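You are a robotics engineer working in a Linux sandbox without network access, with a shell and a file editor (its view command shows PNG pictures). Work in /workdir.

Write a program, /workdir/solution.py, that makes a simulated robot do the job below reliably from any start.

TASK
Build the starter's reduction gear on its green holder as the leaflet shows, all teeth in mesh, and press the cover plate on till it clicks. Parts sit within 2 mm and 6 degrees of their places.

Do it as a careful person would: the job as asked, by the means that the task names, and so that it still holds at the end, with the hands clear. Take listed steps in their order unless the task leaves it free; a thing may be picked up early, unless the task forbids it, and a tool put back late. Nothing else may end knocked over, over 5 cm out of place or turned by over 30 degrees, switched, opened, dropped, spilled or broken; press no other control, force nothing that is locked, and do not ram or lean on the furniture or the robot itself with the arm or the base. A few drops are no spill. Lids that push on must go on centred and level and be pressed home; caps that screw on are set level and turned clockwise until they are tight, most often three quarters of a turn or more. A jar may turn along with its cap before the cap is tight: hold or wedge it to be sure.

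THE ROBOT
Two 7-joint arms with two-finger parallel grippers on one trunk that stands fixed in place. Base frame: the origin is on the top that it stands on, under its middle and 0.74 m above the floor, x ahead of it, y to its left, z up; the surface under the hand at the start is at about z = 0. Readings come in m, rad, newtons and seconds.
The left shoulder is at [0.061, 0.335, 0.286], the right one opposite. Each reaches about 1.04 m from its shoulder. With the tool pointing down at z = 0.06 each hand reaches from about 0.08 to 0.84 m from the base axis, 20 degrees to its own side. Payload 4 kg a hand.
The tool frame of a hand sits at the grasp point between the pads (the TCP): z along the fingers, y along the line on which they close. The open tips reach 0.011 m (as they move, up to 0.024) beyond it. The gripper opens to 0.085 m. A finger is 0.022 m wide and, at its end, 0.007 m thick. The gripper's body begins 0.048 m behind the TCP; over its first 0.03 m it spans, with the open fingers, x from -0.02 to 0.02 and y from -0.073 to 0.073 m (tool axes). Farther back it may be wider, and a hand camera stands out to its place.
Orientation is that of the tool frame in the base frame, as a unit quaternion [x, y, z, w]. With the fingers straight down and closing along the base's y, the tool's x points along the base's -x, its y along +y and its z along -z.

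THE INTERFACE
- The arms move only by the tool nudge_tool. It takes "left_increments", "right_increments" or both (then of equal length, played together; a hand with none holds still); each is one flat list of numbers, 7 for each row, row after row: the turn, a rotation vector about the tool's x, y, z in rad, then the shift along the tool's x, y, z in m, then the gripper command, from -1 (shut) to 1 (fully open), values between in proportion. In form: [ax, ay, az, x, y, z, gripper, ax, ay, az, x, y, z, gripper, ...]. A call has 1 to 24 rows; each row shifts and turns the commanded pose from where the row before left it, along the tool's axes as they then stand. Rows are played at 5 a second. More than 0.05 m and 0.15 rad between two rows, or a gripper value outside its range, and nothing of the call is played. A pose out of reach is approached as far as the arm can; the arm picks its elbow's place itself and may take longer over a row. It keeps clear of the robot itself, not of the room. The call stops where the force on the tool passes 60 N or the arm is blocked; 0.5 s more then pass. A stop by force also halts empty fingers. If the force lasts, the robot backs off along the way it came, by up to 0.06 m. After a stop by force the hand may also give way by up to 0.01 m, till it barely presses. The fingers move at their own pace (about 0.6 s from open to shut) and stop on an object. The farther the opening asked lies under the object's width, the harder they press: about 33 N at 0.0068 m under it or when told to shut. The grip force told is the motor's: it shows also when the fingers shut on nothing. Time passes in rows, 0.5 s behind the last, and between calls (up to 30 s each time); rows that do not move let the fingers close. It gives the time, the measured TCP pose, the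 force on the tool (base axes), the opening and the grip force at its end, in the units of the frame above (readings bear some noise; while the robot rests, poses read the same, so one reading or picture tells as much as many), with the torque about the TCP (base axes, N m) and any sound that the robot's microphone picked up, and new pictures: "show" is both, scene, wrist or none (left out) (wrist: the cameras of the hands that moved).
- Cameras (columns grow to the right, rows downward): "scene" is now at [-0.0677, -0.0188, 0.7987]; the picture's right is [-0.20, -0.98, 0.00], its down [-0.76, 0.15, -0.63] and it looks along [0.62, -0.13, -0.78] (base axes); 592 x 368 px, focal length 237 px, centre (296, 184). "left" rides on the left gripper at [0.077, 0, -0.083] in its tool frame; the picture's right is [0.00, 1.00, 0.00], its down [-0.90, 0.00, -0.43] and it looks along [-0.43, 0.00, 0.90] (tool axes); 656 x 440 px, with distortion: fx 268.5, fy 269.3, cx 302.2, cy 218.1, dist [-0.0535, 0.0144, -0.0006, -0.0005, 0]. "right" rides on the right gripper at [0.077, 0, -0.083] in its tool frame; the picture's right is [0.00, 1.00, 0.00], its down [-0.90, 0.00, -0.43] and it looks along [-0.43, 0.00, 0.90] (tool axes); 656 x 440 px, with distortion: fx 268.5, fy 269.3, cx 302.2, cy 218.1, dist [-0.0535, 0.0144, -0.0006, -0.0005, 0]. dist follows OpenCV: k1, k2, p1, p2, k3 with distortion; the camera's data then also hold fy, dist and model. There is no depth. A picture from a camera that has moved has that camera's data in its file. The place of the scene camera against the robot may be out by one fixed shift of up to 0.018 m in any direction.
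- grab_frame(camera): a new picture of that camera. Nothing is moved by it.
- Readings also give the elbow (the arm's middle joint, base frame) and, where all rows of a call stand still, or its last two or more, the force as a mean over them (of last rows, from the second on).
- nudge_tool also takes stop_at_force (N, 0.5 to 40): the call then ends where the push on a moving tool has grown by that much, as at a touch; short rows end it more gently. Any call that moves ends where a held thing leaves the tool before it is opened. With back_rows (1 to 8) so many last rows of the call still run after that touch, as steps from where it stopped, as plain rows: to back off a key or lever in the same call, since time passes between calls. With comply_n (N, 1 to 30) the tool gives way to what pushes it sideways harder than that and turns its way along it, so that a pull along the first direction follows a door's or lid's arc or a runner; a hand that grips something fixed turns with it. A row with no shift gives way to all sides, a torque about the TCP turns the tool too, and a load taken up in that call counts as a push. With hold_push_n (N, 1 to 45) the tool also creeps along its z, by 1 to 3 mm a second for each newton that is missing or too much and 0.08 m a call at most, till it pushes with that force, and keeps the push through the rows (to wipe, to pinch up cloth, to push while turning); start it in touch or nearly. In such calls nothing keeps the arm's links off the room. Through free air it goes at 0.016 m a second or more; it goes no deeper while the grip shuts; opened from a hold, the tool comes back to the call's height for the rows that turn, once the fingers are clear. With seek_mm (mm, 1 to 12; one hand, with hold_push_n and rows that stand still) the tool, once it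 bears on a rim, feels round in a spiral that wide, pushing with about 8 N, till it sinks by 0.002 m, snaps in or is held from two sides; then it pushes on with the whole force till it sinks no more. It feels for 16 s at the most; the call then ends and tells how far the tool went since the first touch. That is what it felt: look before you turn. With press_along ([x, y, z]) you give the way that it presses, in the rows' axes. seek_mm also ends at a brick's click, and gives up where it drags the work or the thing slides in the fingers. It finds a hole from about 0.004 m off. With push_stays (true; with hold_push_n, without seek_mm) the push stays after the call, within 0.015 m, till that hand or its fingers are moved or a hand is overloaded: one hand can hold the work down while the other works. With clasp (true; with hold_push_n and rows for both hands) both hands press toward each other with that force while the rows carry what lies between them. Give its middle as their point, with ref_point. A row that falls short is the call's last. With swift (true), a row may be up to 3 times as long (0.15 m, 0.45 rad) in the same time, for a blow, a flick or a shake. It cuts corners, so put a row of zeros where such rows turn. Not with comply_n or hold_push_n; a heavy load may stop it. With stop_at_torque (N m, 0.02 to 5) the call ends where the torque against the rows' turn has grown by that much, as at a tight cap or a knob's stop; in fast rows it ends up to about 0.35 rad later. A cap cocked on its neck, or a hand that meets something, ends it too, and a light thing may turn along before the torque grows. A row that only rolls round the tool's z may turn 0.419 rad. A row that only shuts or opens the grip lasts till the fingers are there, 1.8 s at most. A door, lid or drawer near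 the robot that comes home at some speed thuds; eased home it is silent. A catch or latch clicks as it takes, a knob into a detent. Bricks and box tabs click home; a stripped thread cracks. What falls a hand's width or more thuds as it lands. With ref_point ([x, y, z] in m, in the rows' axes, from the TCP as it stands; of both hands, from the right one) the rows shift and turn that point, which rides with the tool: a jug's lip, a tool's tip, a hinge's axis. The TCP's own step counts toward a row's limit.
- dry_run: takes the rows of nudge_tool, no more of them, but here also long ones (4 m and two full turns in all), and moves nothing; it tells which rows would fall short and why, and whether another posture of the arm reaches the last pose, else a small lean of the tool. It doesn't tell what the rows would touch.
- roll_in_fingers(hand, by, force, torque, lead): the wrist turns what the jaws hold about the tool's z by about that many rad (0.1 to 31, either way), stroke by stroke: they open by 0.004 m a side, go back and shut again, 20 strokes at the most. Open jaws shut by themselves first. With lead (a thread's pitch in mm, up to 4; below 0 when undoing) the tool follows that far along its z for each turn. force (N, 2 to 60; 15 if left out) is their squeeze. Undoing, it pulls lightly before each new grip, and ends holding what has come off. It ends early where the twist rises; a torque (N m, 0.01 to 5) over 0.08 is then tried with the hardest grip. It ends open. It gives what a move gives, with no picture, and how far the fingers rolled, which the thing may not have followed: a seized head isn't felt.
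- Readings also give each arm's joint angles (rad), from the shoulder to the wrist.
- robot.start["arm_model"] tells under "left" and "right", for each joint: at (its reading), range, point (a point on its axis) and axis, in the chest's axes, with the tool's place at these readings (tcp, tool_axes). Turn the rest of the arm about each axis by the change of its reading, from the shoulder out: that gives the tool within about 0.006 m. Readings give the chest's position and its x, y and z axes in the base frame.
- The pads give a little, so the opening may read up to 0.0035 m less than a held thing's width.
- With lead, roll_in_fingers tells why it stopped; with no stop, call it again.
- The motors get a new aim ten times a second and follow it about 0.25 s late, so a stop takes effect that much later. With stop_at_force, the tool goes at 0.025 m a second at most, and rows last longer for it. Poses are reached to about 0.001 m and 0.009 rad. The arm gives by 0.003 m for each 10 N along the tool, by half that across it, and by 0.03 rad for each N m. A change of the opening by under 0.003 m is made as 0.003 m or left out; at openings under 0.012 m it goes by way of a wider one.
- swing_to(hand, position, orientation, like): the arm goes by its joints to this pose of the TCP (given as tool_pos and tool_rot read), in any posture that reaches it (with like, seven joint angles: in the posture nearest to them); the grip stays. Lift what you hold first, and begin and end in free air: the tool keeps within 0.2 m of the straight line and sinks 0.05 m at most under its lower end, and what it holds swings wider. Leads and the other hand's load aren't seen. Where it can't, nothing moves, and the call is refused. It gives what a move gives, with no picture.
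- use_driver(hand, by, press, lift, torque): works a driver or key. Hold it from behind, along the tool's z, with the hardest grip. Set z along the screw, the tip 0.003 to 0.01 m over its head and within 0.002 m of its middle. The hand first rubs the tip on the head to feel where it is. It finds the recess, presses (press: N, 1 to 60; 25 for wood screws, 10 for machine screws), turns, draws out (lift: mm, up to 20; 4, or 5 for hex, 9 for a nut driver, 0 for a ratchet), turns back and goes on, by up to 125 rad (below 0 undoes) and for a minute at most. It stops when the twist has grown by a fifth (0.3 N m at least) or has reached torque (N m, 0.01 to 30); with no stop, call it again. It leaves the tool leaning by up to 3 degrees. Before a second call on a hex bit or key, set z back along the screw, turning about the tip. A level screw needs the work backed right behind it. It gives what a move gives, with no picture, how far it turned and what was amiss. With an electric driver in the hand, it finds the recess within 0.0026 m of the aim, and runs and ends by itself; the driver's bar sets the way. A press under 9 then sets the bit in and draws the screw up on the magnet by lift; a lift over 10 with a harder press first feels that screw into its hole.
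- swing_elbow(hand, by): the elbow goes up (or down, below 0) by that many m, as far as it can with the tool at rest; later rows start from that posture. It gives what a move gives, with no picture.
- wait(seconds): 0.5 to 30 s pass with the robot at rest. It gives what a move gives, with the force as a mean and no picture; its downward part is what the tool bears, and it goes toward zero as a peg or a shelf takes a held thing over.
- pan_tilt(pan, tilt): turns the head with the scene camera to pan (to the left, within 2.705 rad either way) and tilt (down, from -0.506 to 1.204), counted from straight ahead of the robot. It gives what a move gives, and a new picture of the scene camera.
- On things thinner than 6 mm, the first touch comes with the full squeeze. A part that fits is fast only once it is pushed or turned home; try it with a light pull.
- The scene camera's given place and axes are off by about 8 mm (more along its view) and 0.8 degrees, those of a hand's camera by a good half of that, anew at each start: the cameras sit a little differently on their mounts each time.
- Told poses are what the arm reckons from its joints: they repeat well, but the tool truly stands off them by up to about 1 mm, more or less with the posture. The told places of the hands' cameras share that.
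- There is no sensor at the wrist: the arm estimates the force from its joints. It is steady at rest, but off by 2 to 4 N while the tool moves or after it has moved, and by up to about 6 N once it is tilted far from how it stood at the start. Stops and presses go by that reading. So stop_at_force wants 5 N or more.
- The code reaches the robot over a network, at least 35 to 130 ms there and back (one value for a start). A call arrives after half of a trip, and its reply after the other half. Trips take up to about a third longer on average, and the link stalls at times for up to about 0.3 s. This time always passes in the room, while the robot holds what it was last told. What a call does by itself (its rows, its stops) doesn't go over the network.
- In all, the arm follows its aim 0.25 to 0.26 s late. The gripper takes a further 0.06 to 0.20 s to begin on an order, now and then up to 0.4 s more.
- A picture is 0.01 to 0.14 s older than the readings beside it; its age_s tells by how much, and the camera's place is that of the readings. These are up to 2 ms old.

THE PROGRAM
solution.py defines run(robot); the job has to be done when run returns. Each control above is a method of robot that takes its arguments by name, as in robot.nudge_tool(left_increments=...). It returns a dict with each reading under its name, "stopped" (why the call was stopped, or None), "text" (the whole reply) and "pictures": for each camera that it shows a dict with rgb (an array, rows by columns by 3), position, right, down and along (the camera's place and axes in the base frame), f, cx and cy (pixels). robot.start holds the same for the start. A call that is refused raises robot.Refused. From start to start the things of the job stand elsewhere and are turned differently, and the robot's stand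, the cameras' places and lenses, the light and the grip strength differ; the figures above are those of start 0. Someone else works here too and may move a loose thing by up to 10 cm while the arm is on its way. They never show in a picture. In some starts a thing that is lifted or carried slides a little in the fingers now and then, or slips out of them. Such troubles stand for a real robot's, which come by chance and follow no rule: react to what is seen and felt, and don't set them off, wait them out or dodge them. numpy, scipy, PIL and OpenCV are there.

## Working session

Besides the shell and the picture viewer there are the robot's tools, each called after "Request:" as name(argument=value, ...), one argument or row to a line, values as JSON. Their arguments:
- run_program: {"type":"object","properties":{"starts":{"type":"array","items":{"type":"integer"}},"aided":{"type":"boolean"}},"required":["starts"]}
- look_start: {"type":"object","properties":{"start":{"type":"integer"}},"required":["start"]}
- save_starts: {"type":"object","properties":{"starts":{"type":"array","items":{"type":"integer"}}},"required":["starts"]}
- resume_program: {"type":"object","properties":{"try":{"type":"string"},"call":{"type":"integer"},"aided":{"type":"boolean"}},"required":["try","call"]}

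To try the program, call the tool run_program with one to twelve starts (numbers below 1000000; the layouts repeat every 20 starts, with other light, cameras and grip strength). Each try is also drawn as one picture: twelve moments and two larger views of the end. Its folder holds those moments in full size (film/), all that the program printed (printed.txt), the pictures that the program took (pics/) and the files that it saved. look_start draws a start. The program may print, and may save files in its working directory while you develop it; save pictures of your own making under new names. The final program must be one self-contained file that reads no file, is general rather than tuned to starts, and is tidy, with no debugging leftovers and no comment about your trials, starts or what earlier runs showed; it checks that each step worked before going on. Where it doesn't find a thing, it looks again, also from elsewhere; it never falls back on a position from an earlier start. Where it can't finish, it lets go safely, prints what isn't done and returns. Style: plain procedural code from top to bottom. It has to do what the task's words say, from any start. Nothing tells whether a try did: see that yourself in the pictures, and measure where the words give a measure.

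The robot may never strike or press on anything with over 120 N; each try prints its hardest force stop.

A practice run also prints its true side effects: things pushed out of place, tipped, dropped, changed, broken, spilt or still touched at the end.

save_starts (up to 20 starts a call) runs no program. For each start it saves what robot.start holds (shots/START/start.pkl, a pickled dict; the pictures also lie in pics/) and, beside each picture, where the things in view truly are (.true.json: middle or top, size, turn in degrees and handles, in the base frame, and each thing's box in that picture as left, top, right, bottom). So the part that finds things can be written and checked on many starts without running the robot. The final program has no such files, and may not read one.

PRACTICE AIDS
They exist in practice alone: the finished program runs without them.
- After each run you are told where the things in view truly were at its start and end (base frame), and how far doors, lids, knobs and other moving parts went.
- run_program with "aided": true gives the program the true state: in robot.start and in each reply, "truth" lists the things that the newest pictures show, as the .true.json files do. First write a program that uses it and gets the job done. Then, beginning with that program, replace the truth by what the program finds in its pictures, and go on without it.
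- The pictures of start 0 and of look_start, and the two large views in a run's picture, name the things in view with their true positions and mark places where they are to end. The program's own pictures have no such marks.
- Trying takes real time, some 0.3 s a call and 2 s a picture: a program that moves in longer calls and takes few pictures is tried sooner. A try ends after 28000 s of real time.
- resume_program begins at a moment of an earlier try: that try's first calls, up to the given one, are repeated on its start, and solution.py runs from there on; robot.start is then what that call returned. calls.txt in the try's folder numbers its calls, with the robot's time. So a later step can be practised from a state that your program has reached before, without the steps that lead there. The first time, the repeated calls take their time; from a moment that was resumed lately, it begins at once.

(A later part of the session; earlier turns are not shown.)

```bash
cd /workdir && cat src/50_survey.py src/60_pick.py src/70_seat.py src/90_run.py
```

```text
# ---------------------------------------------------------------- looking about

def by_holder(x, y):
    return moved(np.array([x, y, 0]), frame(state['holder']))[:2]


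def holder_for(hand):
    """The holder's place as this hand reckons it."""
    return state['holder seen by'].get(hand, state['holder'])


def floor_of(hand):
    return holder_for(hand)[2]


def camera_over(xy, z, yaw):
    """The pose at this height that brings the hand's camera right over the point."""
    return pose(*(xy[:2] + polar(77, yaw)), z, yaw)


def look(hand, q, height=SKY):
    """The picture that the hand's camera takes at the pose, or None if it doesn't get there."""
    return picture(hand) if go(hand, q, height, show='wrist') else None


def look_down(hand, xy, yaw, z=SKY, back=0):
    """A picture of the spot from as nearly above it as the hand can; best at this yaw, and this far back."""
    for more, up in ((0, 0), (50, 0), (-30, 70), (100, 40), (160, 90)):
        for turn in (0, 0.5, -0.5, 1.1, -1.1, 1.8, -1.8, 2.6, -2.6):
            q = wound(hand, camera_over(xy[:2] - polar(back + more, yaw + turn), z + up, yaw + turn))
            view = strain(hand, q) < 2.2 and look(hand, q, z)
            if view:
                return view
    return None


def find_holder():
    """Looks for the holder in the pictures at hand, then with the head turned this way and that."""
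    views = [picture(camera) for camera in state['reply']['pictures']]
    for pan in (0.0, 0.6, -0.6, None):
        place, sure = max((spot_holder(view, (320, 0), 400) for view in views), key=lambda found: found[1])
        if sure > 0.5:
            state['holder'] = np.r_[place[:2], 0, nearest(place[3], 0)]
            state['leaflet'] = np.r_[by_holder(150, 0), state['holder'][2:]]
            return True
        if pan is not None:
            state['reply'] = state['robot'].pan_tilt(pan=pan, tilt=1.0)
            views = [picture('scene')]
    return False


def survey(hand):
    """Pictures all round the holder and of the hand's side of the table. The first also show the camera's mount."""
    side, middle = SIDE[hand], middle_yaw(hand, state['holder'])
    take_turn(hand)
    views = []
    for turn, z, back in ((-2.3, 265, 30), (-1.5, 140, 0), (-0.8, 265, -30), (0.0, 140, 60), (0.8, 265, 30),
                          (1.6, 140, 0), (2.3, 265, -30)):
        yaw = middle + side * turn
        views.append(look(hand, camera_over(state['holder'][:2] - polar(back, yaw), z, yaw)))
    if hand not in state['mount'] and calibrate(hand, [view for view in views if view]):
        state['holder'] = state['holder seen by'][hand]
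    for q in (pose(190, side * 90, 265, side * 2.6), pose(340, side * 330, 265, side * 2.7),
              camera_over(by_holder(40, side * 280), 265, state['holder'][3] + side * TURN / 4)):
        views.append(look(hand, wound(hand, q), 265))
    return [mounted(view, state['mount'][hand]) for view in views if view and hand in state['mount']]


def take_stock():
    """Looks over the whole table and lists the loose things on it."""
    views = [view for hand in sorted(HANDS, key=lambda hand: hand != state['at work']) for view in survey(hand)]
    if not views:
        return
    find_leaflet(views)
    find_block(views)
    state['loose'] = []
    for kind in sorted(PARTS, key=lambda kind: kind == 'damper'):
        if built(kind) < PARTS[kind]['count']:
            found = [thing for thing in search(kind, views, by_holder(-80, 0), 500) if not listed(thing, state['loose'])]
            state['loose'] += sorted(found, key=promise, reverse=True)[:PARTS[kind]['count'] + 1]


def look_about(hand, kind, spot):
    """Lists the things of this kind that two high pictures show round the spot."""
    state['width'][hand] = OPEN
    views = [look_down(hand, spot, middle_yaw(hand, spot) + turn, 240, 40) for turn in (-TURN / 4, TURN / 4)]
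    found = search(kind, [view for view in views if view], spot, 260) if any(views) else []
    state['loose'] += [thing for thing in found if not listed(thing, state['loose'])][:2]


def promise(thing):
    return thing['sure'] - np.linalg.norm(thing['place'][:2] - state['holder'][:2]) / 2500


def built(kind):
    return sum(thing['form']['kind'] == kind for thing in state['built'])


# ---------------------------------------------------------------- picking a part up

SPARE = 12.0  # how much wider than a part the fingers open to take it


def lean_of(matrix):
    return math.acos(np.clip(matrix[2, 2], -1, 1))


def grasp_options(thing):
    """The ways (detour, cost, hand, pose) to close on the thing without touching anything else, the best first.

    The detour is 0 if the part can go straight into the gear, 1 if it has first to be stood on the table,
    and 2 if it has first to be laid somewhere else.
    """
    shape, points, options = thing['form'], obstacles(thing), []
    for x, y, z, yaw in shape['grips']:
        for lean in (0, 0.3, -0.3, 0.6, -0.6, 0.8, -0.8):
            grasp = frame([x, y, z, yaw, lean]) @ frame([-4 * np.sign(lean), 0, tip_reach(shape['width']) - shape['bite']])
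            slant = lean_of(np.linalg.inv(frame(shape['origin'])) @ grasp)
            detour = 0 if slant < PARTS[shape['kind']]['lean'] else 1 if slant < 0.9 else 2
            q = place_of(frame(thing['place']) @ grasp)
            costs = {hand: strain(hand, wound(hand, q)) for hand in HANDS}
            if min(costs.values()) >= 10:
                continue
            gap = room([q, raised(q, 40)], shape['width'] + SPARE, points)
            for hand, cost in costs.items():
                if cost < 10 and gap > 1.5:
                    cost += abs(lean) + 2 * slant + max(0, 10 - gap) / 4 + 0.7 * (hand != state['at work'])
                    options.append((detour, cost + 0.1 * abs(wound(hand, q)[3] - state['aim'][hand][3]), hand, wound(hand, q)))
    return sorted(options, key=lambda option: option[:2])


def choose_grasp(thing):
    """The hand, its pose and the detour of the best grasp that an arm reaches, or None."""
    options = grasp_options(thing)
    for detour, hand in dict.fromkeys((option[0], option[2]) for option in options):
        take_turn(hand)
        for q in [option[3] for option in options if option[0] == detour and option[2] == hand][:20]:
            if reachable(hand, route(hand, q, SKY)):
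                return hand, q, detour
    return None


def revisit(thing, view):
    """Strikes the thing off the list, and lists it anew if the close picture shows it there or near by."""
    state['loose'] = [other for other in state['loose'] if other is not thing]
    if view is None:
        return None
    kind = thing['form']['kind']
    place, sure = pin_down(thing['form'], view, thing['place'][:2])
    seen = dict(thing, place=place)
    if sure < 0.58:
        others = [other for other in state['loose'] if other['form']['kind'] != kind and other['sure'] > 0.8]
        seen = max((seen for seen in search(kind, [view], thing['place'], 130) if not listed(seen, others)),
                   key=lambda seen: seen['sure'], default=None)
        if seen is None or seen['sure'] < 0.55:
            return None
    if kind == 'planet':
        seen['place'][3] = tooth_angle(view, seen['place'])
    state['loose'] = [other for other in state['loose'] if not listed(other, [seen])] + [seen]
    return seen


def holds(hand):
    return state['held'] is not None and abs(opening(hand) - state['held']['form']['width']) < 2


def withdraw(hand, width, z=SKY):
    """Opens the fingers this far and draws them straight up."""
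    set_fingers(hand, width)
    state['held'] = None
    move(hand, [at_height(state['aim'][hand], max(z, state['aim'][hand][2] + 20))], step=25)


def aloft(q):
    """The pose, at the height at which the held part passes over the gear."""
    return at_height(q, max(SKY, (125 if built('sun') else 110) + q[2] - moved(load_points(), frame(q))[:, 2].min()))


def grasp(hand, q, thing, above):
    """Comes down over the thing, makes sure that it still lies there, closes on it and lifts it."""
    shape = thing['form']
    relation = np.linalg.inv(frame(thing['place'])) @ frame(q)
    state['width'][hand] = shape['width'] + SPARE
    hover = raised(q, shape['bite'] + 14)
    if not (go(hand, at_height(q, max(hover[2] + 5, 120)), but=thing)
            and move(hand, [hover], step=15, show='wrist', stop_at_force=12)):
        return withdraw(hand, state['width'][hand])
    close = picture(hand)
    place, sure = refine(shape, [close], thing['place'])
    if sure < 0.4 or np.abs(place_of(frame(place) @ relation) - q)[:2].max() > 3:
        return withdraw(hand, state['width'][hand])
    thing['place'], _ = refine(shape, [above, close], thing['place'])
    target = place_of(frame(thing['place']) @ relation)
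    q = np.r_[target[:3], nearest(target[3], q[3]), target[4:]]
    move(hand, [at_height(q, hover[2]), q], step=5, stop_at_force=9)
    if measured(hand)[2] > q[2] + 2.5:
        return withdraw(hand, state['width'][hand])
    set_fingers(hand, max(0.0, shape['width'] - 8))
    miss = place_of(np.linalg.inv(frame(measured(hand))) @ frame(q))
    state['held'] = {'form': shape, 'place': place_of(frame(miss * pose(1, 0, 1, 0, 1, 0)) @ np.linalg.inv(relation))}
    if not holds(hand):
        return withdraw(hand, shape['width'] + SPARE)
    state['loose'] = [other for other in state['loose'] if other is not thing]
    move(hand, [raised(q, 8)], step=4)
    move(hand, [aloft(q)], step=25)


def fetch(kind):
    """Finds a part of this kind and lifts it. Gives the hand and the detour, or None."""
    if not any(thing['form']['kind'] == kind for thing in state['loose']):
        take_stock()
    thing = max((thing for thing in state['loose'] if thing['form']['kind'] == kind), key=promise, default=None)
    if thing is None:
        return None
    plan = choose_grasp(thing)
    for _ in range(4):
        hand = state['at work']
        state['width'][hand] = OPEN
        above = look_down(hand, thing['place'], (plan[1] if plan else state['aim'][hand])[3])
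        expected, thing = thing['place'], revisit(thing, above)
        if thing is None:
            return look_about(hand, kind, expected)
        plan = choose_grasp(thing)
        if plan and plan[0] == hand and np.linalg.norm(thing['place'][:2] - expected[:2]) < 25:
            grasp(hand, plan[1], thing, above)
            if state['held']:
                return hand, plan[2]
    state['loose'] = [other for other in state['loose'] if other is not thing]
    return None


def put_down(hand):
    """Sets the held part on a free patch of the table, standing if the hand can lean so far."""
    held, points, options = state['held'], obstacles(), []
    kind, floor = held['form']['kind'], floor_of(hand)
    move(hand, [aloft(state['aim'][hand])], step=25)
    spots = [by_holder(x, y) for x in range(-190, 101, 35) for y in range(-280, 281, 35)]
    gaps = [np.linalg.norm(points[points[:, 2] < SKY, :2] - xy, axis=1).min() for xy in spots]
    size = np.abs(held['form']['outline'][:, :2]).max()
    rests = [(held['form'], frame(held['place']))]
    if kind not in ('carrier', 'sun'):
        rests.insert(0, (STANDING[kind], frame(held['place']) @ frame(held['form']['origin'])))
    for rank, (shape, relation) in enumerate(rests):
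        for xy, gap in zip(spots, gaps):
            for yaw in np.arange(0, TURN, TURN / 8) if gap > size + 25 else ():
                q = wound(hand, place_of(frame([*xy, floor, yaw]) @ np.linalg.inv(relation)))
                q = raised(q, floor - moved(load_points(), frame(q))[:, 2].min())
                cost = strain(hand, q) + strain(hand, wound(hand, pose(*xy, 30))) + max(0, size + 80 - gap) / 30
                options.append((cost + 5 * rank + 0.2 * abs(q[3] - state['aim'][hand][3]), q, shape, pose(*xy, floor, yaw)))
    for _, q, shape, place in sorted(options, key=lambda option: option[0])[:40]:
        if (room([q], held['form']['width'] + SPARE, points) > 3 and reachable(hand, route(hand, q, SKY))
                and go(hand, raised(q, 40), aloft(q)[2])):
            move(hand, [raised(q, 6)], step=10, stop_at_force=9)
            move(hand, [raised(q, -1)], step=2, stop_at_force=6)
            state['loose'].append({'form': shape, 'place': place, 'sure': 1.0})
            break
        if not holds(hand):
            break
    withdraw(hand, held['form']['width'] + SPARE)


# ---------------------------------------------------------------- putting a part into the gear

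def gear_place(hand):
    """The gear's axis on the table and the direction of its ear, as this hand reckons them."""
    return holder_for(hand) + state['play']


def homes(hand, kind):
    """The places, all alike, in which the next part of this kind is at home."""
    *axis, floor, ear = gear_place(hand)
    pocket, pin = (first + built(kind) * TURN / 3 for first in (ear + TURN / 2, state['pin']))
    meshed = pin - (48 * (pin - ear - TURN / 2) - TURN / 2) / 18
    out, yaw, count = {'case': ((0, 0), ear, 1), 'damper': (polar(42.95, pocket), pocket, 2),
                       'ring': ((0, 0), pocket, 3), 'bush': (polar(18.75, pin), 0, 18),
                       'planet': (polar(18.75, pin), meshed, 18)}.get(kind, ((0, 0), 0, 18))
    return [pose(*np.add(axis, out), floor + PARTS[kind]['seat'], yaw + k * TURN / count) for k in range(count)]


def see_gear(hand):
    """Looks down on the gear, and notes how its case and the carrier's pins stand. Gives the picture, or None."""
    state['width'][hand] = OPEN
    view = look_down(hand, state['holder'], state['aim'][hand][3], back=28)
    if view is None:
        return None
    rim = placed(CASE_RIM, [0, 0, PARTS['case']['seat']])
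    axis, sure = fit(lambda place: [(view, placed(rim, place))], holder_for(hand), [2, 2, 0.2, 0.03])
    if sure > 0.5:
        state['play'] = (axis - holder_for(hand)) * [0.5, 0.5, 0, 1]
    if built('carrier') and not built('sun'):
        top = np.vstack([threefold(PIN)] + [turned(placed(BUSH, [18.75, 0, 66]), k * TURN / 3) for k in range(built('bush'))])
        top = placed(top, [0, 0, PARTS['carrier']['seat']])
        yaws = state['pin'] + np.arange(-TURN / 6, TURN / 6, 0.02)
        _, best, _ = match([view], [flattened(placed(top, [0, 0, axis[2], yaw]), view, axis, 90) for yaw in yaws], axis, 30, 0.3)
        place, _ = fit(lambda place: [(view, placed(top, place))], [*axis[:3], yaws[best[100, 100]]], [0.3, 0.3, 0.1, 0.05])
        state['pin'] = place[3]
    return view


def seen_home(hand, kind):
    """Whether a picture shows the next part of this kind in its place."""
    view = see_gear(hand)
    if view is None:
        return False
    _, _, distinct, seen = find_edges(view, placed(MARKS[kind], homes(hand, kind)[0]), 2)
    return seen.any() and np.median(distinct[seen]) > 0.78


def insert(hand, kind, q):
    """Lowers the held part, feeling for its hole if need be, as far as the fingers can go with it."""
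    part, width = PARTS[kind], state['held']['form']['width']
    clear = 0 if kind == 'case' else floor_of(hand) + RIM + 1 - hand_points(q, width)[:, 2].min()
    drop = max(part['drop'], clear)
    lead = load_points()[np.argmin(moved(load_points(), frame(q))[:, 2])]
    for seek, twist in ((3, 0), (4, 0.12), (5, -0.12)):
        q = q + pose(0, 0, 0, twist * (kind in ('planet', 'sun')))
        hover = raised(q, part['entry'] + 4)
        move(hand, [hover], step=20)
        trim(hand, hover, 0.45, lead)
        for _ in range(2):
            if not holds(hand):
                return False
            if move(hand, [raised(q, drop)], step=2, stop_at_force=6):
                return True
        bear_down(hand, 8, seek_mm=seek)
        miss = measured(hand) - q
        if miss[2] < drop + 2 and np.hypot(*miss[:2]) < seek + 2:
            return move(hand, [at_height(state['aim'][hand], q[2] + drop)], step=10)
        move(hand, [raised(state['aim'][hand], 20)], step=20)
    return False


def seat(hand, kind):
    """Carries the held part to the gear and lets it go there, once it has entered its place."""
    relation = frame(state['held']['place']) @ frame(state['held']['form']['origin'])
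    poses = [wound(hand, place_of(frame(home) @ np.linalg.inv(relation))) for home in homes(hand, kind)]
    for q in sorted(poses, key=lambda q: strain(hand, q) + 0.2 * abs(q[3] - state['aim'][hand][3])):
        if holds(hand) and reachable(hand, route(hand, raised(q, PARTS[kind]['drop']), SKY)) and go(hand, aloft(q)):
            if insert(hand, kind, q):
                withdraw(hand, state['held']['form']['width'] + 7, state['aim'][hand][2] + 25)
            return


def press_home(hand, kind):
    """Presses the part down with the finger tips, and tells whether they then rest where its top should be."""
    part = PARTS[kind]
    q = pose(*homes(hand, kind)[0][:2], floor_of(hand) + part['top'] + tip_reach(part['tips']), state['aim'][hand][3])
    state['width'][hand] = part['tips']
    move(hand, [at_height(q, max(state['aim'][hand][2], q[2] + 20))])
    move(hand, [raised(q, 12)], step=8, stop_at_force=8)
    move(hand, [raised(q, -4)], step=2, stop_at_force=7)
    state['heard'] = ''
    for force in part['press']:
        if measured(hand)[2] > q[2] + 1.5 or kind == 'cover' and 'snap' not in state['heard']:
            bear_down(hand, force)
    down = abs(measured(hand)[2] - q[2]) < 1.5
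    withdraw(hand, part['tips'])
    return down


def build_in(kind):
    """Gets the next part of this kind into the gear, trying anew where that fails."""
    for _ in range(10):
        fetched = fetch(kind)
        if fetched is None:
            continue
        hand, detour = fetched
        if not detour:
            seat(hand, kind)
        if holds(hand):
            put_down(hand)
            continue
        last_seen = state['aim'][hand]
        if state['held']:
            withdraw(hand, state['width'][hand] + SPARE)
        if np.linalg.norm(last_seen[:2] - state['holder'][:2]) < 70 and press_home(hand, kind) and seen_home(hand, kind):
            state['built'].append({'form': STANDING[kind], 'place': homes(hand, kind)[0]})
            return True
        look_about(hand, kind, last_seen)
    return False


# ---------------------------------------------------------------- the job

def begin(robot):
    state.clear()
    state.update({'robot': robot, 'reply': robot.start, 'heard': '', 'mount': {}, 'holder seen by': {}, 'at work': None,
                  'loose': [], 'built': [], 'held': None, 'pin': 0.0, 'play': np.zeros(4)})
    state['aim'] = {hand: measured(hand) for hand in HANDS}
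    state['width'] = {hand: OPEN for hand in HANDS}


def missing():
    return [kind for kind, part in PARTS.items() for _ in range(part['count'] - built(kind))]


def finish():
    while missing() and build_in(missing()[0]):
        pass
    if state['at work']:
        park(state['at work'])
    print('Not done, still to be built in: ' + ', '.join(missing()) if missing() else 'The gear is built and its cover clicked on.')


def run(robot):
    begin(robot)
    if not find_holder():
        print('Not done: the green holder is nowhere to be seen, so no part is built in.')
        return
    take_stock()
    finish()
```

```bash
cd /workdir && cat dev/log.py dev/inhand.py dev/resume.py lib.py lg.sh build.sh rs.sh sub.py t8.py; ls runs; nproc
```

```text
import pickle,time,sys,traceback
np.set_printoptions(suppress=True,precision=2,linewidth=200)
LOG=open('log.txt','w'); VIEWS=[]; CALLS=[0]; LAST=['']; T0=time.time()
def log(*a): print(f"[{CALLS[0]} {state['reply'].get('time',0):.0f}s]",*a,file=LOG,flush=True)
def fmt(q): return '('+' '.join(f'{x:.1f}' for x in q[:3])+' | '+' '.join(f'{x:.3f}' for x in q[3:])+')'
class Counted:
    def __init__(s,r): s.r=r; s.start=r.start; s.Refused=r.Refused
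    def __getattr__(s,n):
        f=getattr(s.r,n)
        def g(**k):
            CALLS[0]+=1
            r=f(**k)
            if n=='swing_elbow': print(CALLS[0],'ELBOW',k['hand'],np.array(state['reply'][k['hand']+'_joint angles']),np.array(r[k['hand']+'_joint angles']),1000*(np.array(r[k['hand']+'_tool_pos'])-state['reply'][k['hand']+'_tool_pos']),r['stopped'],r['time']-state['reply']['time'],file=JL,flush=True)
            if n=='dry_run' and 'every row is in reach' not in r['text']:
                t=r['text'].replace('\n',' '); t=t[t.find('(row')+1:][:40]
                if t!=LAST[0]: log('DRY',r['text'][:170].replace('\n',' '))
                LAST[0]=t
            return r
        return g
def wrap(name,after):
    f=globals()[name]
    def g(*a,**k):
        r=f(*a,**k); after(r,*a,**k); return r
    globals()[name]=g
JL=open('joints.txt','w')
def a_play(r,hand,path,**o):
    m=measured(hand); e=m-path[-1]; rp=state['reply']
    print(CALLS[0],hand[0],sys._getframe(3).f_code.co_name,fmt(m),np.array(rp[hand+'_joint angles']),np.array(rp[hand+'_elbow']),file=JL,flush=True)
    if r or o.get('hold_push_n') or o.get('stop_at_force') or np.abs(e)[:3].max()>2.5 or np.abs(e)[3:].max()>0.03:
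        log('  ',sys._getframe(2).f_code.co_name,sys._getframe(3).f_code.co_name,hand[0],fmt(m),'e',fmt(e),'F',rp[hand+'_ft_force'],'w %.1f'%opening(hand),{k:v for k,v in o.items() if k not in('show','press_along')},(r or '')[11:90],rp.get('heard',''))
    elif rp.get('heard'): log('  HEARD',rp['heard'])
wrap('play',a_play)
def a_picture(v,c):
    if c=='scene': return
    v['truth']=state['reply'].get('truth'); v['n']=CALLS[0]
    d={k:x for k,x in v.items() if k not in('tones','tints','clear','past_fingers','rgb')}
    d.update(png=cv2.imencode('.png',v['rgb'])[1],who=[sys._getframe(i).f_code.co_name for i in range(2,6)],held=state.get('held') and (FORMS.index(next(f for f in FORMS if f is state['held']['form'])) if 0 else [f is state['held']['form'] for f in FORMS].index(True),state['held']['place']),built=len(state['built']))
    VIEWS.append(d)
wrap('picture',a_picture)
def name(t): return t['form']['kind']+('' if t['form'] is STANDING[t['form']['kind']] else '-lying')
def snap():
    ix=lambda t:dict(t,form=[f is t['form'] for f in FORMS].index(True))
    d={k:v for k,v in state.items() if k not in('robot','reply','loose','built','held')}
    d.update(loose=[ix(t) for t in state['loose']],built=[ix(t) for t in state['built']],held=state['held'] and ix(state['held']),calls=CALLS[0])
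    pickle.dump(d,open(f'state{CALLS[0]:04d}.pkl','wb'))
def a_stock(r):
    log('STOCK',state['holder seen by'],state.get('block'),state['leaflet']); log('  ',' '.join(f"{name(t)}({t['place'][0]:.0f},{t['place'][1]:.0f}){t['sure']:.2f}" for t in state['loose'])); snap()
wrap('take_stock',a_stock)
wrap('revisit',lambda r,t,v:log(' revisit',name(t),fmt(t['place']),'->',r and (name(r),fmt(r['place']),round(r['sure'],2))))
wrap('choose_grasp',lambda r,t:log(' choose',name(t),r and (r[0],fmt(r[1]),r[2])))
wrap('refine',lambda r,sh,V,p:sys._getframe(2).f_code.co_name=='grasp' and log('  refine',len(V),fmt(r[0]-p),round(r[1],2)))
wrap('grasp',lambda r,h,q,t,a:log(' grasp',r,'w %.1f'%opening(h),state['held'] and fmt(state['held']['place'])))
def a_gear(v,h):
    if not v: return log(' gear NO VIEW')
    k=missing()[0]; _,_,w,seen=find_edges(v,placed(MARKS[k],homes(h,k)[0]),2); _,_,w2,_=find_edges(dict(v,tones=v['tones']/4),placed(MARKS[k],homes(h,k)[0]),2)
    log(' gear',state['play'],'pin %.3f'%state['pin'],k,'mark %.2f seen %.2f'%(4*np.median(w2[seen]),seen.mean()))
wrap('see_gear',a_gear)
wrap('insert',lambda r,h,k,q:log(' insert',r,fmt(measured(h)-q)))
wrap('put_down',lambda r,h:log(' PUT DOWN'))
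wrap('look_about',lambda r,h,k,s:log(' ABOUT',fmt(s),' '.join(f"{name(t)}({t['place'][0]:.0f},{t['place'][1]:.0f}){t['sure']:.2f}" for t in state['loose'] if t['form']['kind']==k)))
wrap('press_home',lambda r,h,k:log(' press',r))
def a_build(r,k): log('BUILT',k,r,'real %.0f'%(time.time()-T0)); snap()
wrap('build_in',a_build)
_run=run
def run(robot):
    try: _run(Counted(robot))
    except Exception: log(traceback.format_exc()); raise
    finally: pickle.dump(VIEWS,open('views.pkl','wb'))

_trim=trim
def trim(hand,*a):
    _trim(hand,*a)
    if holds(hand):
        set_fingers(hand,state['width'][hand],show='wrist'); picture(hand)

def _resume(robot):
    import glob
    d=pickle.load(open(open('/workdir/resume.txt').read().strip(),'rb')); un=lambda t:dict(t,form=FORMS[t['form']])
    begin(robot); CALLS[0]=d['calls']
    d.pop('axis',0); state.update(d); state.update(loose=[un(t) for t in d['loose']],built=[un(t) for t in d['built']],held=d['held'] and un(d['held']))
    finish()
_run=_resume
import glob,json,pickle,sys,time
for _f in sorted(glob.glob('/workdir/src/[0-9]*.py')): exec(compile(open(_f).read(),_f,'exec'))
from PIL import Image
np.set_printoptions(suppress=True,precision=2,linewidth=170)
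def save(ims,cols=3,name='/workdir/pics/s.png'):
    h=max(i.shape[0] for i in ims); w=max(i.shape[1] for i in ims); S=np.zeros((h*((len(ims)+cols-1)//cols),w*cols,3),np.uint8)
    for i,im in enumerate(ims):
        if im.ndim==2: im=np.repeat(im[...,None],3,2)
        S[(i//cols)*h:(i//cols)*h+im.shape[0],(i%cols)*w:(i%cols)*w+im.shape[1]]=np.clip(im,0,255)
    Image.fromarray(S).save(name)
def overlay(v,E,n=300,col=(255,0,0),margin=8,text=''):
    uv=project(v,E[:,:3]); c=(uv.max(0)+uv.min(0))/2
    half=(uv.max(0)-uv.min(0)).max()/2+margin; z=n/(2*half)
    im=cv2.warpAffine(v['rgb'],np.array([[z,0,(half-c[0])*z],[0,z,(half-c[1])*z]]),(n,n),flags=cv2.INTER_CUBIC)
    im=(255*(im/255.)**0.75).astype(np.uint8)
    if col:
        for q in (uv+half-c)*z: cv2.circle(im,(int(q[0]*16),int(q[1]*16)),14,col,-1,cv2.LINE_AA,4)
    cv2.putText(im,text,(2,12),0,0.4,(255,255,0),1)
    return im
def start_views(s):
    state.update(reply=pickle.load(open(f'/workdir/shots/{s}/start.pkl','rb')),mount={})
    return [picture(c) for c in ('scene','left','right')]

def load_survey(s,run=None):
    f=sorted(glob.glob(f'/workdir/runs/{run or "*"}_start{s}/survey.pkl'))[-1]
    d=pickle.load(open(f,'rb')); state.update(d)
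    for v in d['views']: v['tones']=cv2.GaussianBlur(16*np.sqrt(v['rgb'].astype(np.float32)+8),(0,0),0.6)
    d['views'][:]=[tinted(v) for v in d['views']]
    state['holder']=np.mean(list(d['holder seen by'].values()),axis=0)
    th={}
    for v in d['views']:
        t=v.get('truth') or []
        if isinstance(t,dict): t=[x for l in t.values() for x in (l['things'] if isinstance(l,dict) else l)]
        for x in t: th[(x['name'],tuple(np.round(np.array(x['centre'])[:2]*100)))]=x
    return d['views'],list(th.values())
def mosaic(V,c=(280,0),half=480,z=0,cell=1.5):
    ims,ws=[],[]
    for v in V:
        im,w,P=overhead(v,c,half,z,cell); ims.append(im); ws.append(w)
    ims=np.array(ims); ws=np.array(ws)**6
    m=(ims*ws[...,None]).sum(0)/(ws.sum(0)[...,None]+1e-12)
    return np.clip(m**2/256-8,0,255)[::-1,::-1].astype(np.uint8).copy()
def run_dir(r): return sorted(glob.glob(f'/workdir/runs/{r}*'))[-1]
def load_views(r,pick=None):
    V=pickle.load(open(run_dir(r)+'/views.pkl','rb'))
    return V
def full(v):
    v=dict(v); v['rgb']=cv2.imdecode(v['png'],1)
    v['tones']=cv2.GaussianBlur(16*np.sqrt(v['rgb'].astype(np.float32)+8),(0,0),0.6)
    state['held']=v['held'] and {'form':FORMS[v['held'][0]],'place':v['held'][1]}
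    return tinted(masked(v))
def load_state(r,n=None):
    f=sorted(glob.glob(run_dir(r)+'/state*.pkl'))
    f=f[0] if n is None else [x for x in f if int(x[-8:-4])<=n][-1]
    d=pickle.load(open(f,'rb')); un=lambda t:dict(t,form=FORMS[t['form']])
    state.update(d); state.update(loose=[un(t) for t in d['loose']],built=[un(t) for t in d['built']],held=d['held'] and un(d['held']))
def truths(v):
    t=v.get('truth') or []
    if isinstance(t,dict): t=[x for l in t.values() for x in (l['things'] if isinstance(l,dict) else l)]
    return t
def fmt(q): return '('+' '.join(f'{x:.1f}' for x in q[:3])+' | '+' '.join(f'{x:.3f}' for x in q[3:])+')'
#!/bin/bash
# lg.sh RUN FROM TO [pattern to drop]
awk -v a=${2:-0} -v b=${3:-99999} '{n=substr($1,2)+0; if(n>=a&&n<=b)print}' /workdir/runs/$1/log.txt | grep -v "${4:-zzzz}" | sed "s/np.float64//; s/ -\?0.000 -\?0.000)/)/g; s/{'stop_at_force': \([0-9]*\)}/sf\1/; s/row [0-9]* (\(left\|right\) hand)://; s/the force on the tool changed by as much.*/TOUCH/; s/ [0-9]*s\] */] /; s/'//g" | cut -c1-${W:-190}
#!/bin/bash
cd /workdir
cat src/[0-9]*.py > solution.py
for f in "$@"; do cat dev/$f.py >> solution.py; done
python -c "import ast;ast.parse(open('solution.py').read())" && wc -l solution.py
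#!/bin/bash
# rs.sh RUN CALL [hooks]: build for resuming
ls /workdir/runs/$1*/state$(printf %04d $2).pkl > /workdir/resume.txt && cat /workdir/resume.txt && shift 2 && /workdir/build.sh log resume "$@"
def sub(f,a,b,n=1):
    import glob
    f=glob.glob('/workdir/src/'+f+'*')[0] if '/' not in f else '/workdir/'+f
    s=open(f).read(); assert s.count(a)==n,(f,a,s.count(a)); open(f,'w').write(s.replace(a,b))
from lib import *
NAME={'case':'gear case','carrier':'planet carrier','damper':'gear damper','ring':'ring gear','bush':'planet bush','planet':'planet gear','sun':'sun gear','cover':'cover plate'}
MID={'case':(6.8,0,22),'carrier':(0,0,40),'damper':(0,0,7),'ring':(0,0,7),'bush':(0,0,6),'planet':(0,0,6),'sun':(0,0,80),'cover':(0,0,6.5)}
if __name__=='__main__':
  for r in sys.argv[1:]:
    V=pickle.load(open(f'runs/{r}/views.pkl','rb')); print(r)
    for v in V:
        if not v['held']: continue
        sh=FORMS[v['held'][0]]; k=sh['kind']
        exp=moved(np.array(MID[k]),frame(v['tool'])@frame(v['held'][1])@frame(sh['origin']))
        ts=[t for t in truths(v) if t['name']==NAME[k]]
        if not ts: print(v['n'],k,'none'); continue
        t=min(ts,key=lambda t:np.linalg.norm(np.array(t['centre'])*1000-exp))
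        d=(np.array(t['centre'])*1000-exp)@frame(v['tool'])[:3,:3]
        print('  ',v['n'],k,np.round(d,1),'tilt',t['tilt'],'w %.1f'%v['width'])
002_start1
003_start0
004_start0
005_start0
006_start0
007_start0
008_start0
009_start0
010_start0
011_start0
012_start0
013_start0
014_start0
015_start0
016_start0
017_start0
018_start0
019_start0
020_start0
020_start18
021_start12
021_start14
021_start15
021_start17
021_start18
021_start2
021_start8
021_start9
022_start0
023_start0
024_start0
025_start0
026_start1
026_start18
026_start8
026_start9
027_start0
2
```

```bash
cd /workdir && ./build.sh log inhand
```

```text
1252 solution.py
```

Request:
run_program(
  starts=[3,9],
  aided=true,
)

```text
start 3: the program ran to its end; ended at 1231 s after 946 calls; force stops 3, the hardest at 62 N; side effects: none; picture: runs/028_start3/film.png
truly, at the start (base frame, m): gear case middle [0.263, 0.201, 0.022], turned -47.0 degrees; planet carrier middle [0.485, 0.06, 0.04], turned 80.0 degrees; ring gear middle [0.28, 0.367, 0.007], turned -83.0 degrees; sun gear middle [0.473, 0.227, 0.08], turned -82.0 degrees; gear damper middle [0.185, -0.299, 0.007], turned -122.0 degrees; planet bush middle [0.17, 0.016, 0.006], turned -134.0 degrees; planet gear middle [0.263, -0.073, 0.006], turned 106.0 degrees; gear damper middle [0.266, -0.167, 0.007], turned 96.0 degrees; planet bush middle [0.432, 0.096, 0.006], turned 92.0 degrees; planet gear middle [0.382, 0.107, 0.006], turned 179.0 degrees; planet bush middle [0.474, -0.09, 0.006], turned -41.0 degrees; planet gear middle [0.26, 0.021, 0.006], turned -136.0 degrees; cover plate middle [0.397, -0.195, 0.007], turned 132.0 degrees; end cover middle [0.462, 0.485, 0.024], turned -100.0 degrees; wooden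 shaft block middle [0.467, 0.266, 0.032], turned -82.0 degrees; blue regulator middle [0.352, 0.47, 0.01], turned -102.0 degrees
truly, at the end (base frame, m): gear case middle [0.364, 0.01, 0.07], turned -90.0 degrees; planet carrier middle [0.357, 0.01, 0.051], turned 86.0 degrees; ring gear middle [0.352, 0.01, 0.085], turned -90.0 degrees; sun gear middle [0.453, 0.273, 0.071], turned 13.0 degrees; gear damper middle [0.379, 0.047, 0.085], turned -120.0 degrees; planet gear middle [0.339, 0.012, 0.083], turned 96.0 degrees; gear damper middle [0.378, -0.027, 0.085], turned 120.0 degrees; planet bush middle [0.368, 0.026, 0.083], turned 89.0 degrees; planet gear middle [0.368, 0.026, 0.083], turned 178.0 degrees; gear damper middle [0.314, 0.01, 0.085], turned 180.0 degrees; planet gear middle [0.365, -0.006, 0.083], turned -143.0 degrees; cover plate middle [0.397, -0.195, 0.007], turned 132.0 degrees; bearing sleeve middle [0.277, 0.675, 0.005], turned -90.0 degrees; large bearing middle [0.347, 0.675, 0.006], turned -90.0 degrees; small bearing middle [0.352, 0.61, 0.004], turned -90.0 degrees; brush box middle [0.35, 0.538, 0.01], turned -75.0 degrees
Not done, still to be built in: sun, cover

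start 9: the program ran to its end; ended at 806 s after 515 calls; force stops 0; side effects: none; picture: runs/028_start9/film.png
truly, at the start (base frame, m): gear case middle [0.135, 0.025, 0.022], turned 172.0 degrees; planet carrier middle [0.368, 0.278, 0.043], turned -132.0 degrees; ring gear middle [0.172, 0.255, 0.007], turned -99.0 degrees; sun gear middle [0.337, 0.169, 0.08], turned -97.0 degrees; gear damper middle [0.471, 0.12, 0.007], turned 107.0 degrees; planet bush middle [0.422, 0.125, 0.006], turned -70.0 degrees; planet gear middle [0.264, -0.202, 0.006], turned 70.0 degrees; gear damper middle [0.492, 0.067, 0.007], turned -41.0 degrees; planet bush middle [0.162, -0.339, 0.006], turned 131.0 degrees; planet gear middle [0.414, 0.083, 0.006], turned 58.0 degrees; gear damper middle [0.372, 0.063, 0.007], turned 9.0 degrees; planet bush middle [0.261, -0.158, 0.006], turned -29.0 degrees; planet gear middle [0.228, -0.254, 0.006], turned -142.0 degrees; cover plate middle [0.401, -0.218, 0.007], turned 21.0 degrees; wooden shaft block middle [0.341, 0.209, 0.032], turned -97.0 degrees; gear leaflet middle [0.626, -0.036, 0.133], turned -89.0 degrees
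truly, at the end (base frame, m): gear case middle [0.364, -0.04, 0.07], turned -90.0 degrees; planet carrier middle [0.357, -0.04, 0.051], turned -147.0 degrees; ring gear middle [0.352, -0.04, 0.085], turned -91.0 degrees; sun gear middle [0.357, -0.04, 0.094], turned -95.0 degrees; gear damper middle [0.379, -0.003, 0.085], turned 60.0 degrees; planet bush middle [0.338, -0.042, 0.083], turned -70.0 degrees; planet gear middle [0.338, -0.042, 0.083], turned 61.0 degrees; gear damper middle [0.314, -0.04, 0.085], turned 180.0 degrees; planet bush middle [0.368, -0.056, 0.083], turned 136.0 degrees; planet gear middle [0.365, -0.023, 0.083], turned 60.0 degrees; gear damper middle [0.378, -0.077, 0.085], turned -60.0 degrees; planet bush middle [0.365, -0.024, 0.083], turned -37.0 degrees; planet gear middle [0.368, -0.056, 0.083], turned -137.0 degrees; cover plate middle [0.357, -0.04, 0.099], turned 21.0 degrees; bearing sleeve middle [0.277, 0.625, 0.005], turned -90.0 degrees; large bearing middle [0.347, 0.625, 0.006], turned -90.0 degrees
The gear is built and its cover clicked on.
```

```bash
cd /workdir && ./lg.sh 028_start3 0 9999 'DRY\|refine\|move grasp' | cut -c1-200 | awk '/BUILT planet/{n++} n>=3' | head -120
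```

```text
[798] BUILT planet True real 1359
[802] choose sun (left, (448.3 286.2 109.2 | 3.142), 0)
[804] revisit sun (448.3 286.2 -0.3 | 0.000) -> (sun, (392.6 398.1 -0.3 | 0.000), (0.59))
[805] choose sun (left, (392.6 398.1 109.2 | 3.142), 0)
[807] revisit sun (392.6 398.1 -0.3 | 0.000) -> None
[813] ABOUT (392.6 398.1 -0.3 | 0.000) sun(328,373)0.48 sun(446,291)0.54 sun(464,249)0.48
[814] choose sun (left, (446.3 291.4 109.2 | 4.887), 0)
[816] revisit sun (446.3 291.4 -0.3 | 0.000) -> None
[823] ABOUT (446.3 291.4 -0.3 | 0.000) sun(328,373)0.48 sun(464,249)0.48 sun(455,260)0.47
[824] choose sun (left, (463.7 248.6 109.2 | 2.094), 0)
[826] revisit sun (463.7 248.6 -0.3 | 0.000) -> None
[832] ABOUT (463.7 248.6 -0.3 | 0.000) sun(328,373)0.48 sun(455,260)0.47
[833] choose sun (left, (454.6 260.0 109.2 | 4.538), 0)
[835] revisit sun (454.6 260.0 -0.3 | 0.000) -> None
[841] ABOUT (454.6 260.0 -0.3 | 0.000) sun(328,373)0.48
[842] choose sun (left, (327.6 372.5 109.2 | 4.538), 0)
[844] revisit sun (327.6 372.5 -0.3 | 0.000) -> None
[850] ABOUT (327.6 372.5 -0.3 | 0.000) 
[894] STOCK {left: array([356.93,   9.6 ,  -0.31,  -0.  ]), right: array([356.78,  10.33,  -0.73,   0.  ])} [450.78 284.28   0.     1.8 ] [546.78  95.46   0.    -0.06]
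[894] sun(453,268)0.49 cover(397,-195)0.92
[897] choose sun (left, (453.2 267.9 109.2 | 3.142), 0)
[900] revisit sun (453.2 267.9 -0.3 | 0.000) -> (sun, (393.4 388.2 -0.4 | 0.000), (0.56))
[901] choose sun (left, (393.4 388.2 109.1 | 3.142), 0)
[903] revisit sun (393.4 388.2 -0.4 | 0.000) -> None
[908] ABOUT (393.4 388.2 -0.4 | 0.000) sun(446,291)0.51 sun(464,246)0.46
[909] choose sun (left, (446.4 290.5 109.2 | 4.887), 0)
[912] revisit sun (446.4 290.5 -0.3 | 0.000) -> None
[919] ABOUT (446.4 290.5 -0.3 | 0.000) sun(464,246)0.46 sun(454,262)0.51
[920] choose sun (left, (454.4 262.4 109.2 | 2.094), 0)
[922] revisit sun (454.4 262.4 -0.3 | 0.000) -> None
[927] ABOUT (454.4 262.4 -0.3 | 0.000) sun(464,246)0.46 sun(456,268)0.49
[928] choose sun (left, (456.1 268.0 109.2 | 4.887), 0)
[930] revisit sun (456.1 268.0 -0.3 | 0.000) -> None
[936] ABOUT (456.1 268.0 -0.3 | 0.000) sun(464,246)0.46 sun(457,260)0.55 sun(424,433)0.52
[937] choose sun (left, (456.8 259.8 109.2 | 2.094), 0)
[939] revisit sun (456.8 259.8 -0.3 | 0.000) -> None
[944] ABOUT (456.8 259.8 -0.3 | 0.000) sun(464,246)0.46 sun(424,433)0.52 sun(454,263)0.53
[944] BUILT sun False real 1764
```

View /workdir/runs/028_start3/film.png

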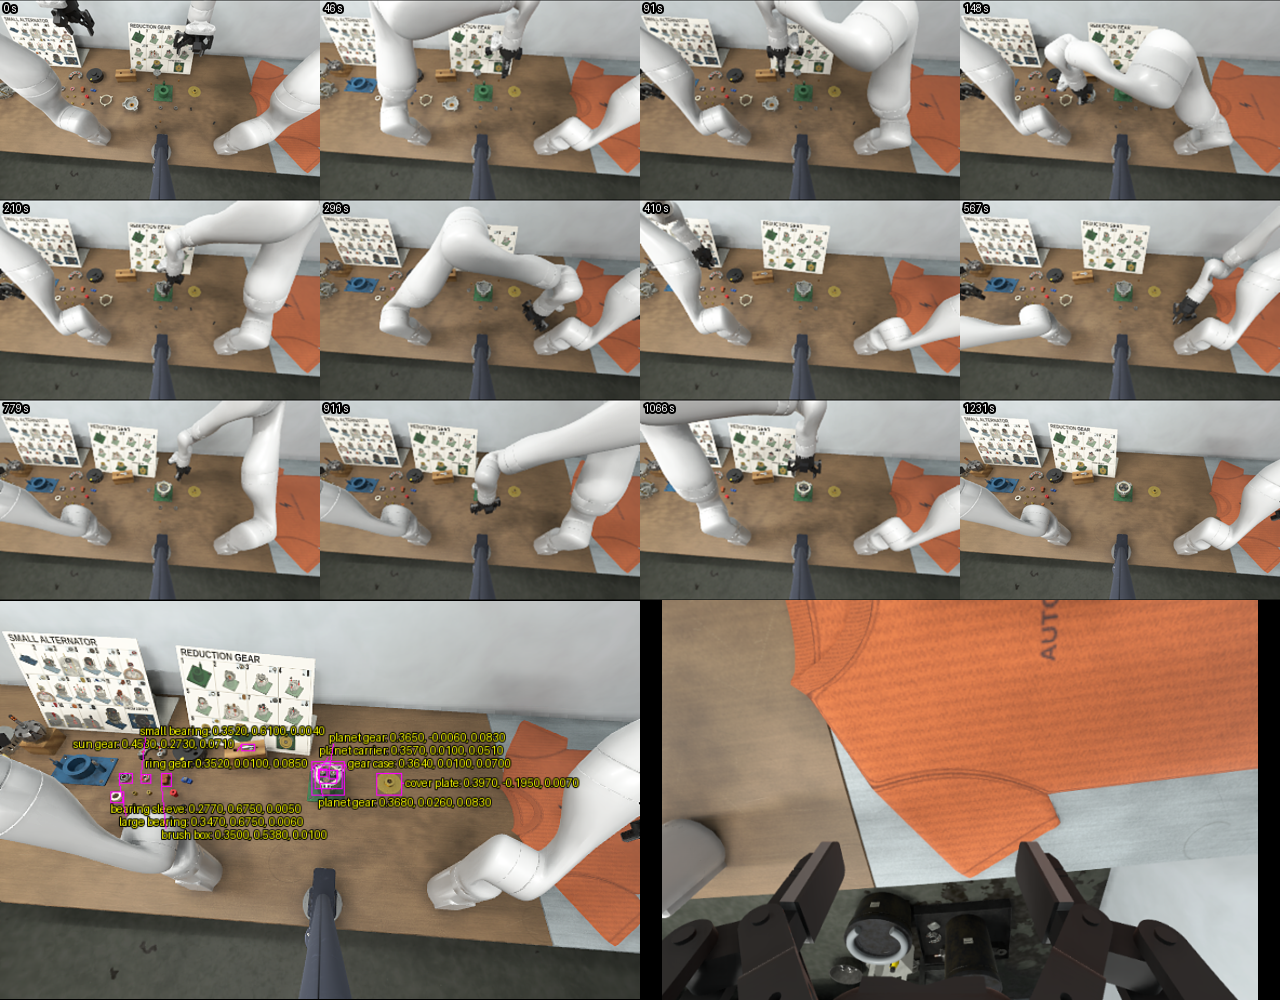

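```bash
cd /workdir && ./lg.sh 028_start3 0 9999 'DRY\|refine\|move grasp' | cut -c1-220 | grep -n 'STOCK\|BUILT\|passed\|ABOUT\|PUT\|HEARD\|block\|force' | head -70
```

```text
1:[48] STOCK {left: array([356.93,   9.6 ,  -0.31,  -0.  ]), right: array([356.78,  10.33,  -0.73,   0.  ])} [466.78 266.28   0.     1.72] [536.78  37.96   0.     0.  ]
13:[79] BUILT case True real 206
24:[107] BUILT carrier True real 260
35:[133] BUILT damper True real 299
47:[164] BUILT damper True real 352
54:[208] move go r (163.7 -310.0 155.4 | -3.521 -0.632 -0.031) e (-27.8 -6.5 35.4 | 0.203 -0.032 -0.031) F [0.1, -0.9, -1.6] w 19.5 {}  the arm was blocked (hand on the other arm); the commande
65:[294] move go r (186.0 -305.5 133.2 | -3.657 -0.579 0.025) e (-15.0 15.8 -41.8 | 0.506 -0.579 0.025) F [0.0, -1.3, -1.1] w 85.0 {}  the force on the tool passed its limit at 60 N (the readin
66:[300] move go r (218.5 -329.1 182.7 | -3.610 -0.222 0.082) e (-42.4 13.9 -42.3 | 0.053 -0.222 0.082) F [-0.3, 2.2, -1.1] w 83.5 {}  the force on the tool passed its limit at 62 N (the readin
70:[306] move go r (226.4 -354.0 222.5 | -4.043 0.052 0.048) e (-5.9 18.5 -2.5 | 0.119 0.052 0.048) F [-0.3, -0.5, -0.9] w 85.0 {}  the arm was blocked (hand on the other arm); the commanded  
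75:[316] move go l (498.4 203.3 11.0 | 2.300 0.148 0.207) e (73.4 -250.1 -124.0 | 0.110 0.148 0.207) F [-3.0, -1.8, 8.5] w 83.1 {}  the force on the tool passed its limit at 60 N (the reading 
89:[398] STOCK {left: array([356.93,   9.6 ,  -0.31,  -0.  ]), right: array([356.78,  10.33,  -0.73,   0.  ])} [452.78 284.28   0.     1.8 ] [546.78  95.46   0.    -0.06]
97:[446] move go r (167.2 -309.8 157.3 | -3.500 -0.622 -0.022) e (-24.1 -6.3 37.3 | 0.239 -0.022 -0.022) F [0.0, 1.8, 1.2] w 20.3 {}  the arm was blocked (hand on the other arm); the commanded 
107:[505] PUT DOWN
120:[534] BUILT damper True real 870
129:[602] PUT DOWN
140:[632] BUILT ring True real 1027
151:[660] BUILT bush True real 1083
163:[689] BUILT bush True real 1140
175:[716] BUILT bush True real 1189
186:[743] BUILT planet True real 1238
198:[770] BUILT planet True real 1297
209:[798] BUILT planet True real 1359
214:[813] ABOUT (392.6 398.1 -0.3 | 0.000) sun(328,373)0.48 sun(446,291)0.54 sun(464,249)0.48
217:[823] ABOUT (446.3 291.4 -0.3 | 0.000) sun(328,373)0.48 sun(464,249)0.48 sun(455,260)0.47
220:[832] ABOUT (463.7 248.6 -0.3 | 0.000) sun(328,373)0.48 sun(455,260)0.47
223:[841] ABOUT (454.6 260.0 -0.3 | 0.000) sun(328,373)0.48
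226:[850] ABOUT (327.6 372.5 -0.3 | 0.000) 
227:[894] STOCK {left: array([356.93,   9.6 ,  -0.31,  -0.  ]), right: array([356.78,  10.33,  -0.73,   0.  ])} [450.78 284.28   0.     1.8 ] [546.78  95.46   0.    -0.06]
233:[908] ABOUT (393.4 388.2 -0.4 | 0.000) sun(446,291)0.51 sun(464,246)0.46
236:[919] ABOUT (446.4 290.5 -0.3 | 0.000) sun(464,246)0.46 sun(454,262)0.51
239:[927] ABOUT (454.4 262.4 -0.3 | 0.000) sun(464,246)0.46 sun(456,268)0.49
242:[936] ABOUT (456.1 268.0 -0.3 | 0.000) sun(464,246)0.46 sun(457,260)0.55 sun(424,433)0.52
245:[944] ABOUT (456.8 259.8 -0.3 | 0.000) sun(464,246)0.46 sun(424,433)0.52 sun(454,263)0.53
246:[944] BUILT sun False real 1764
```

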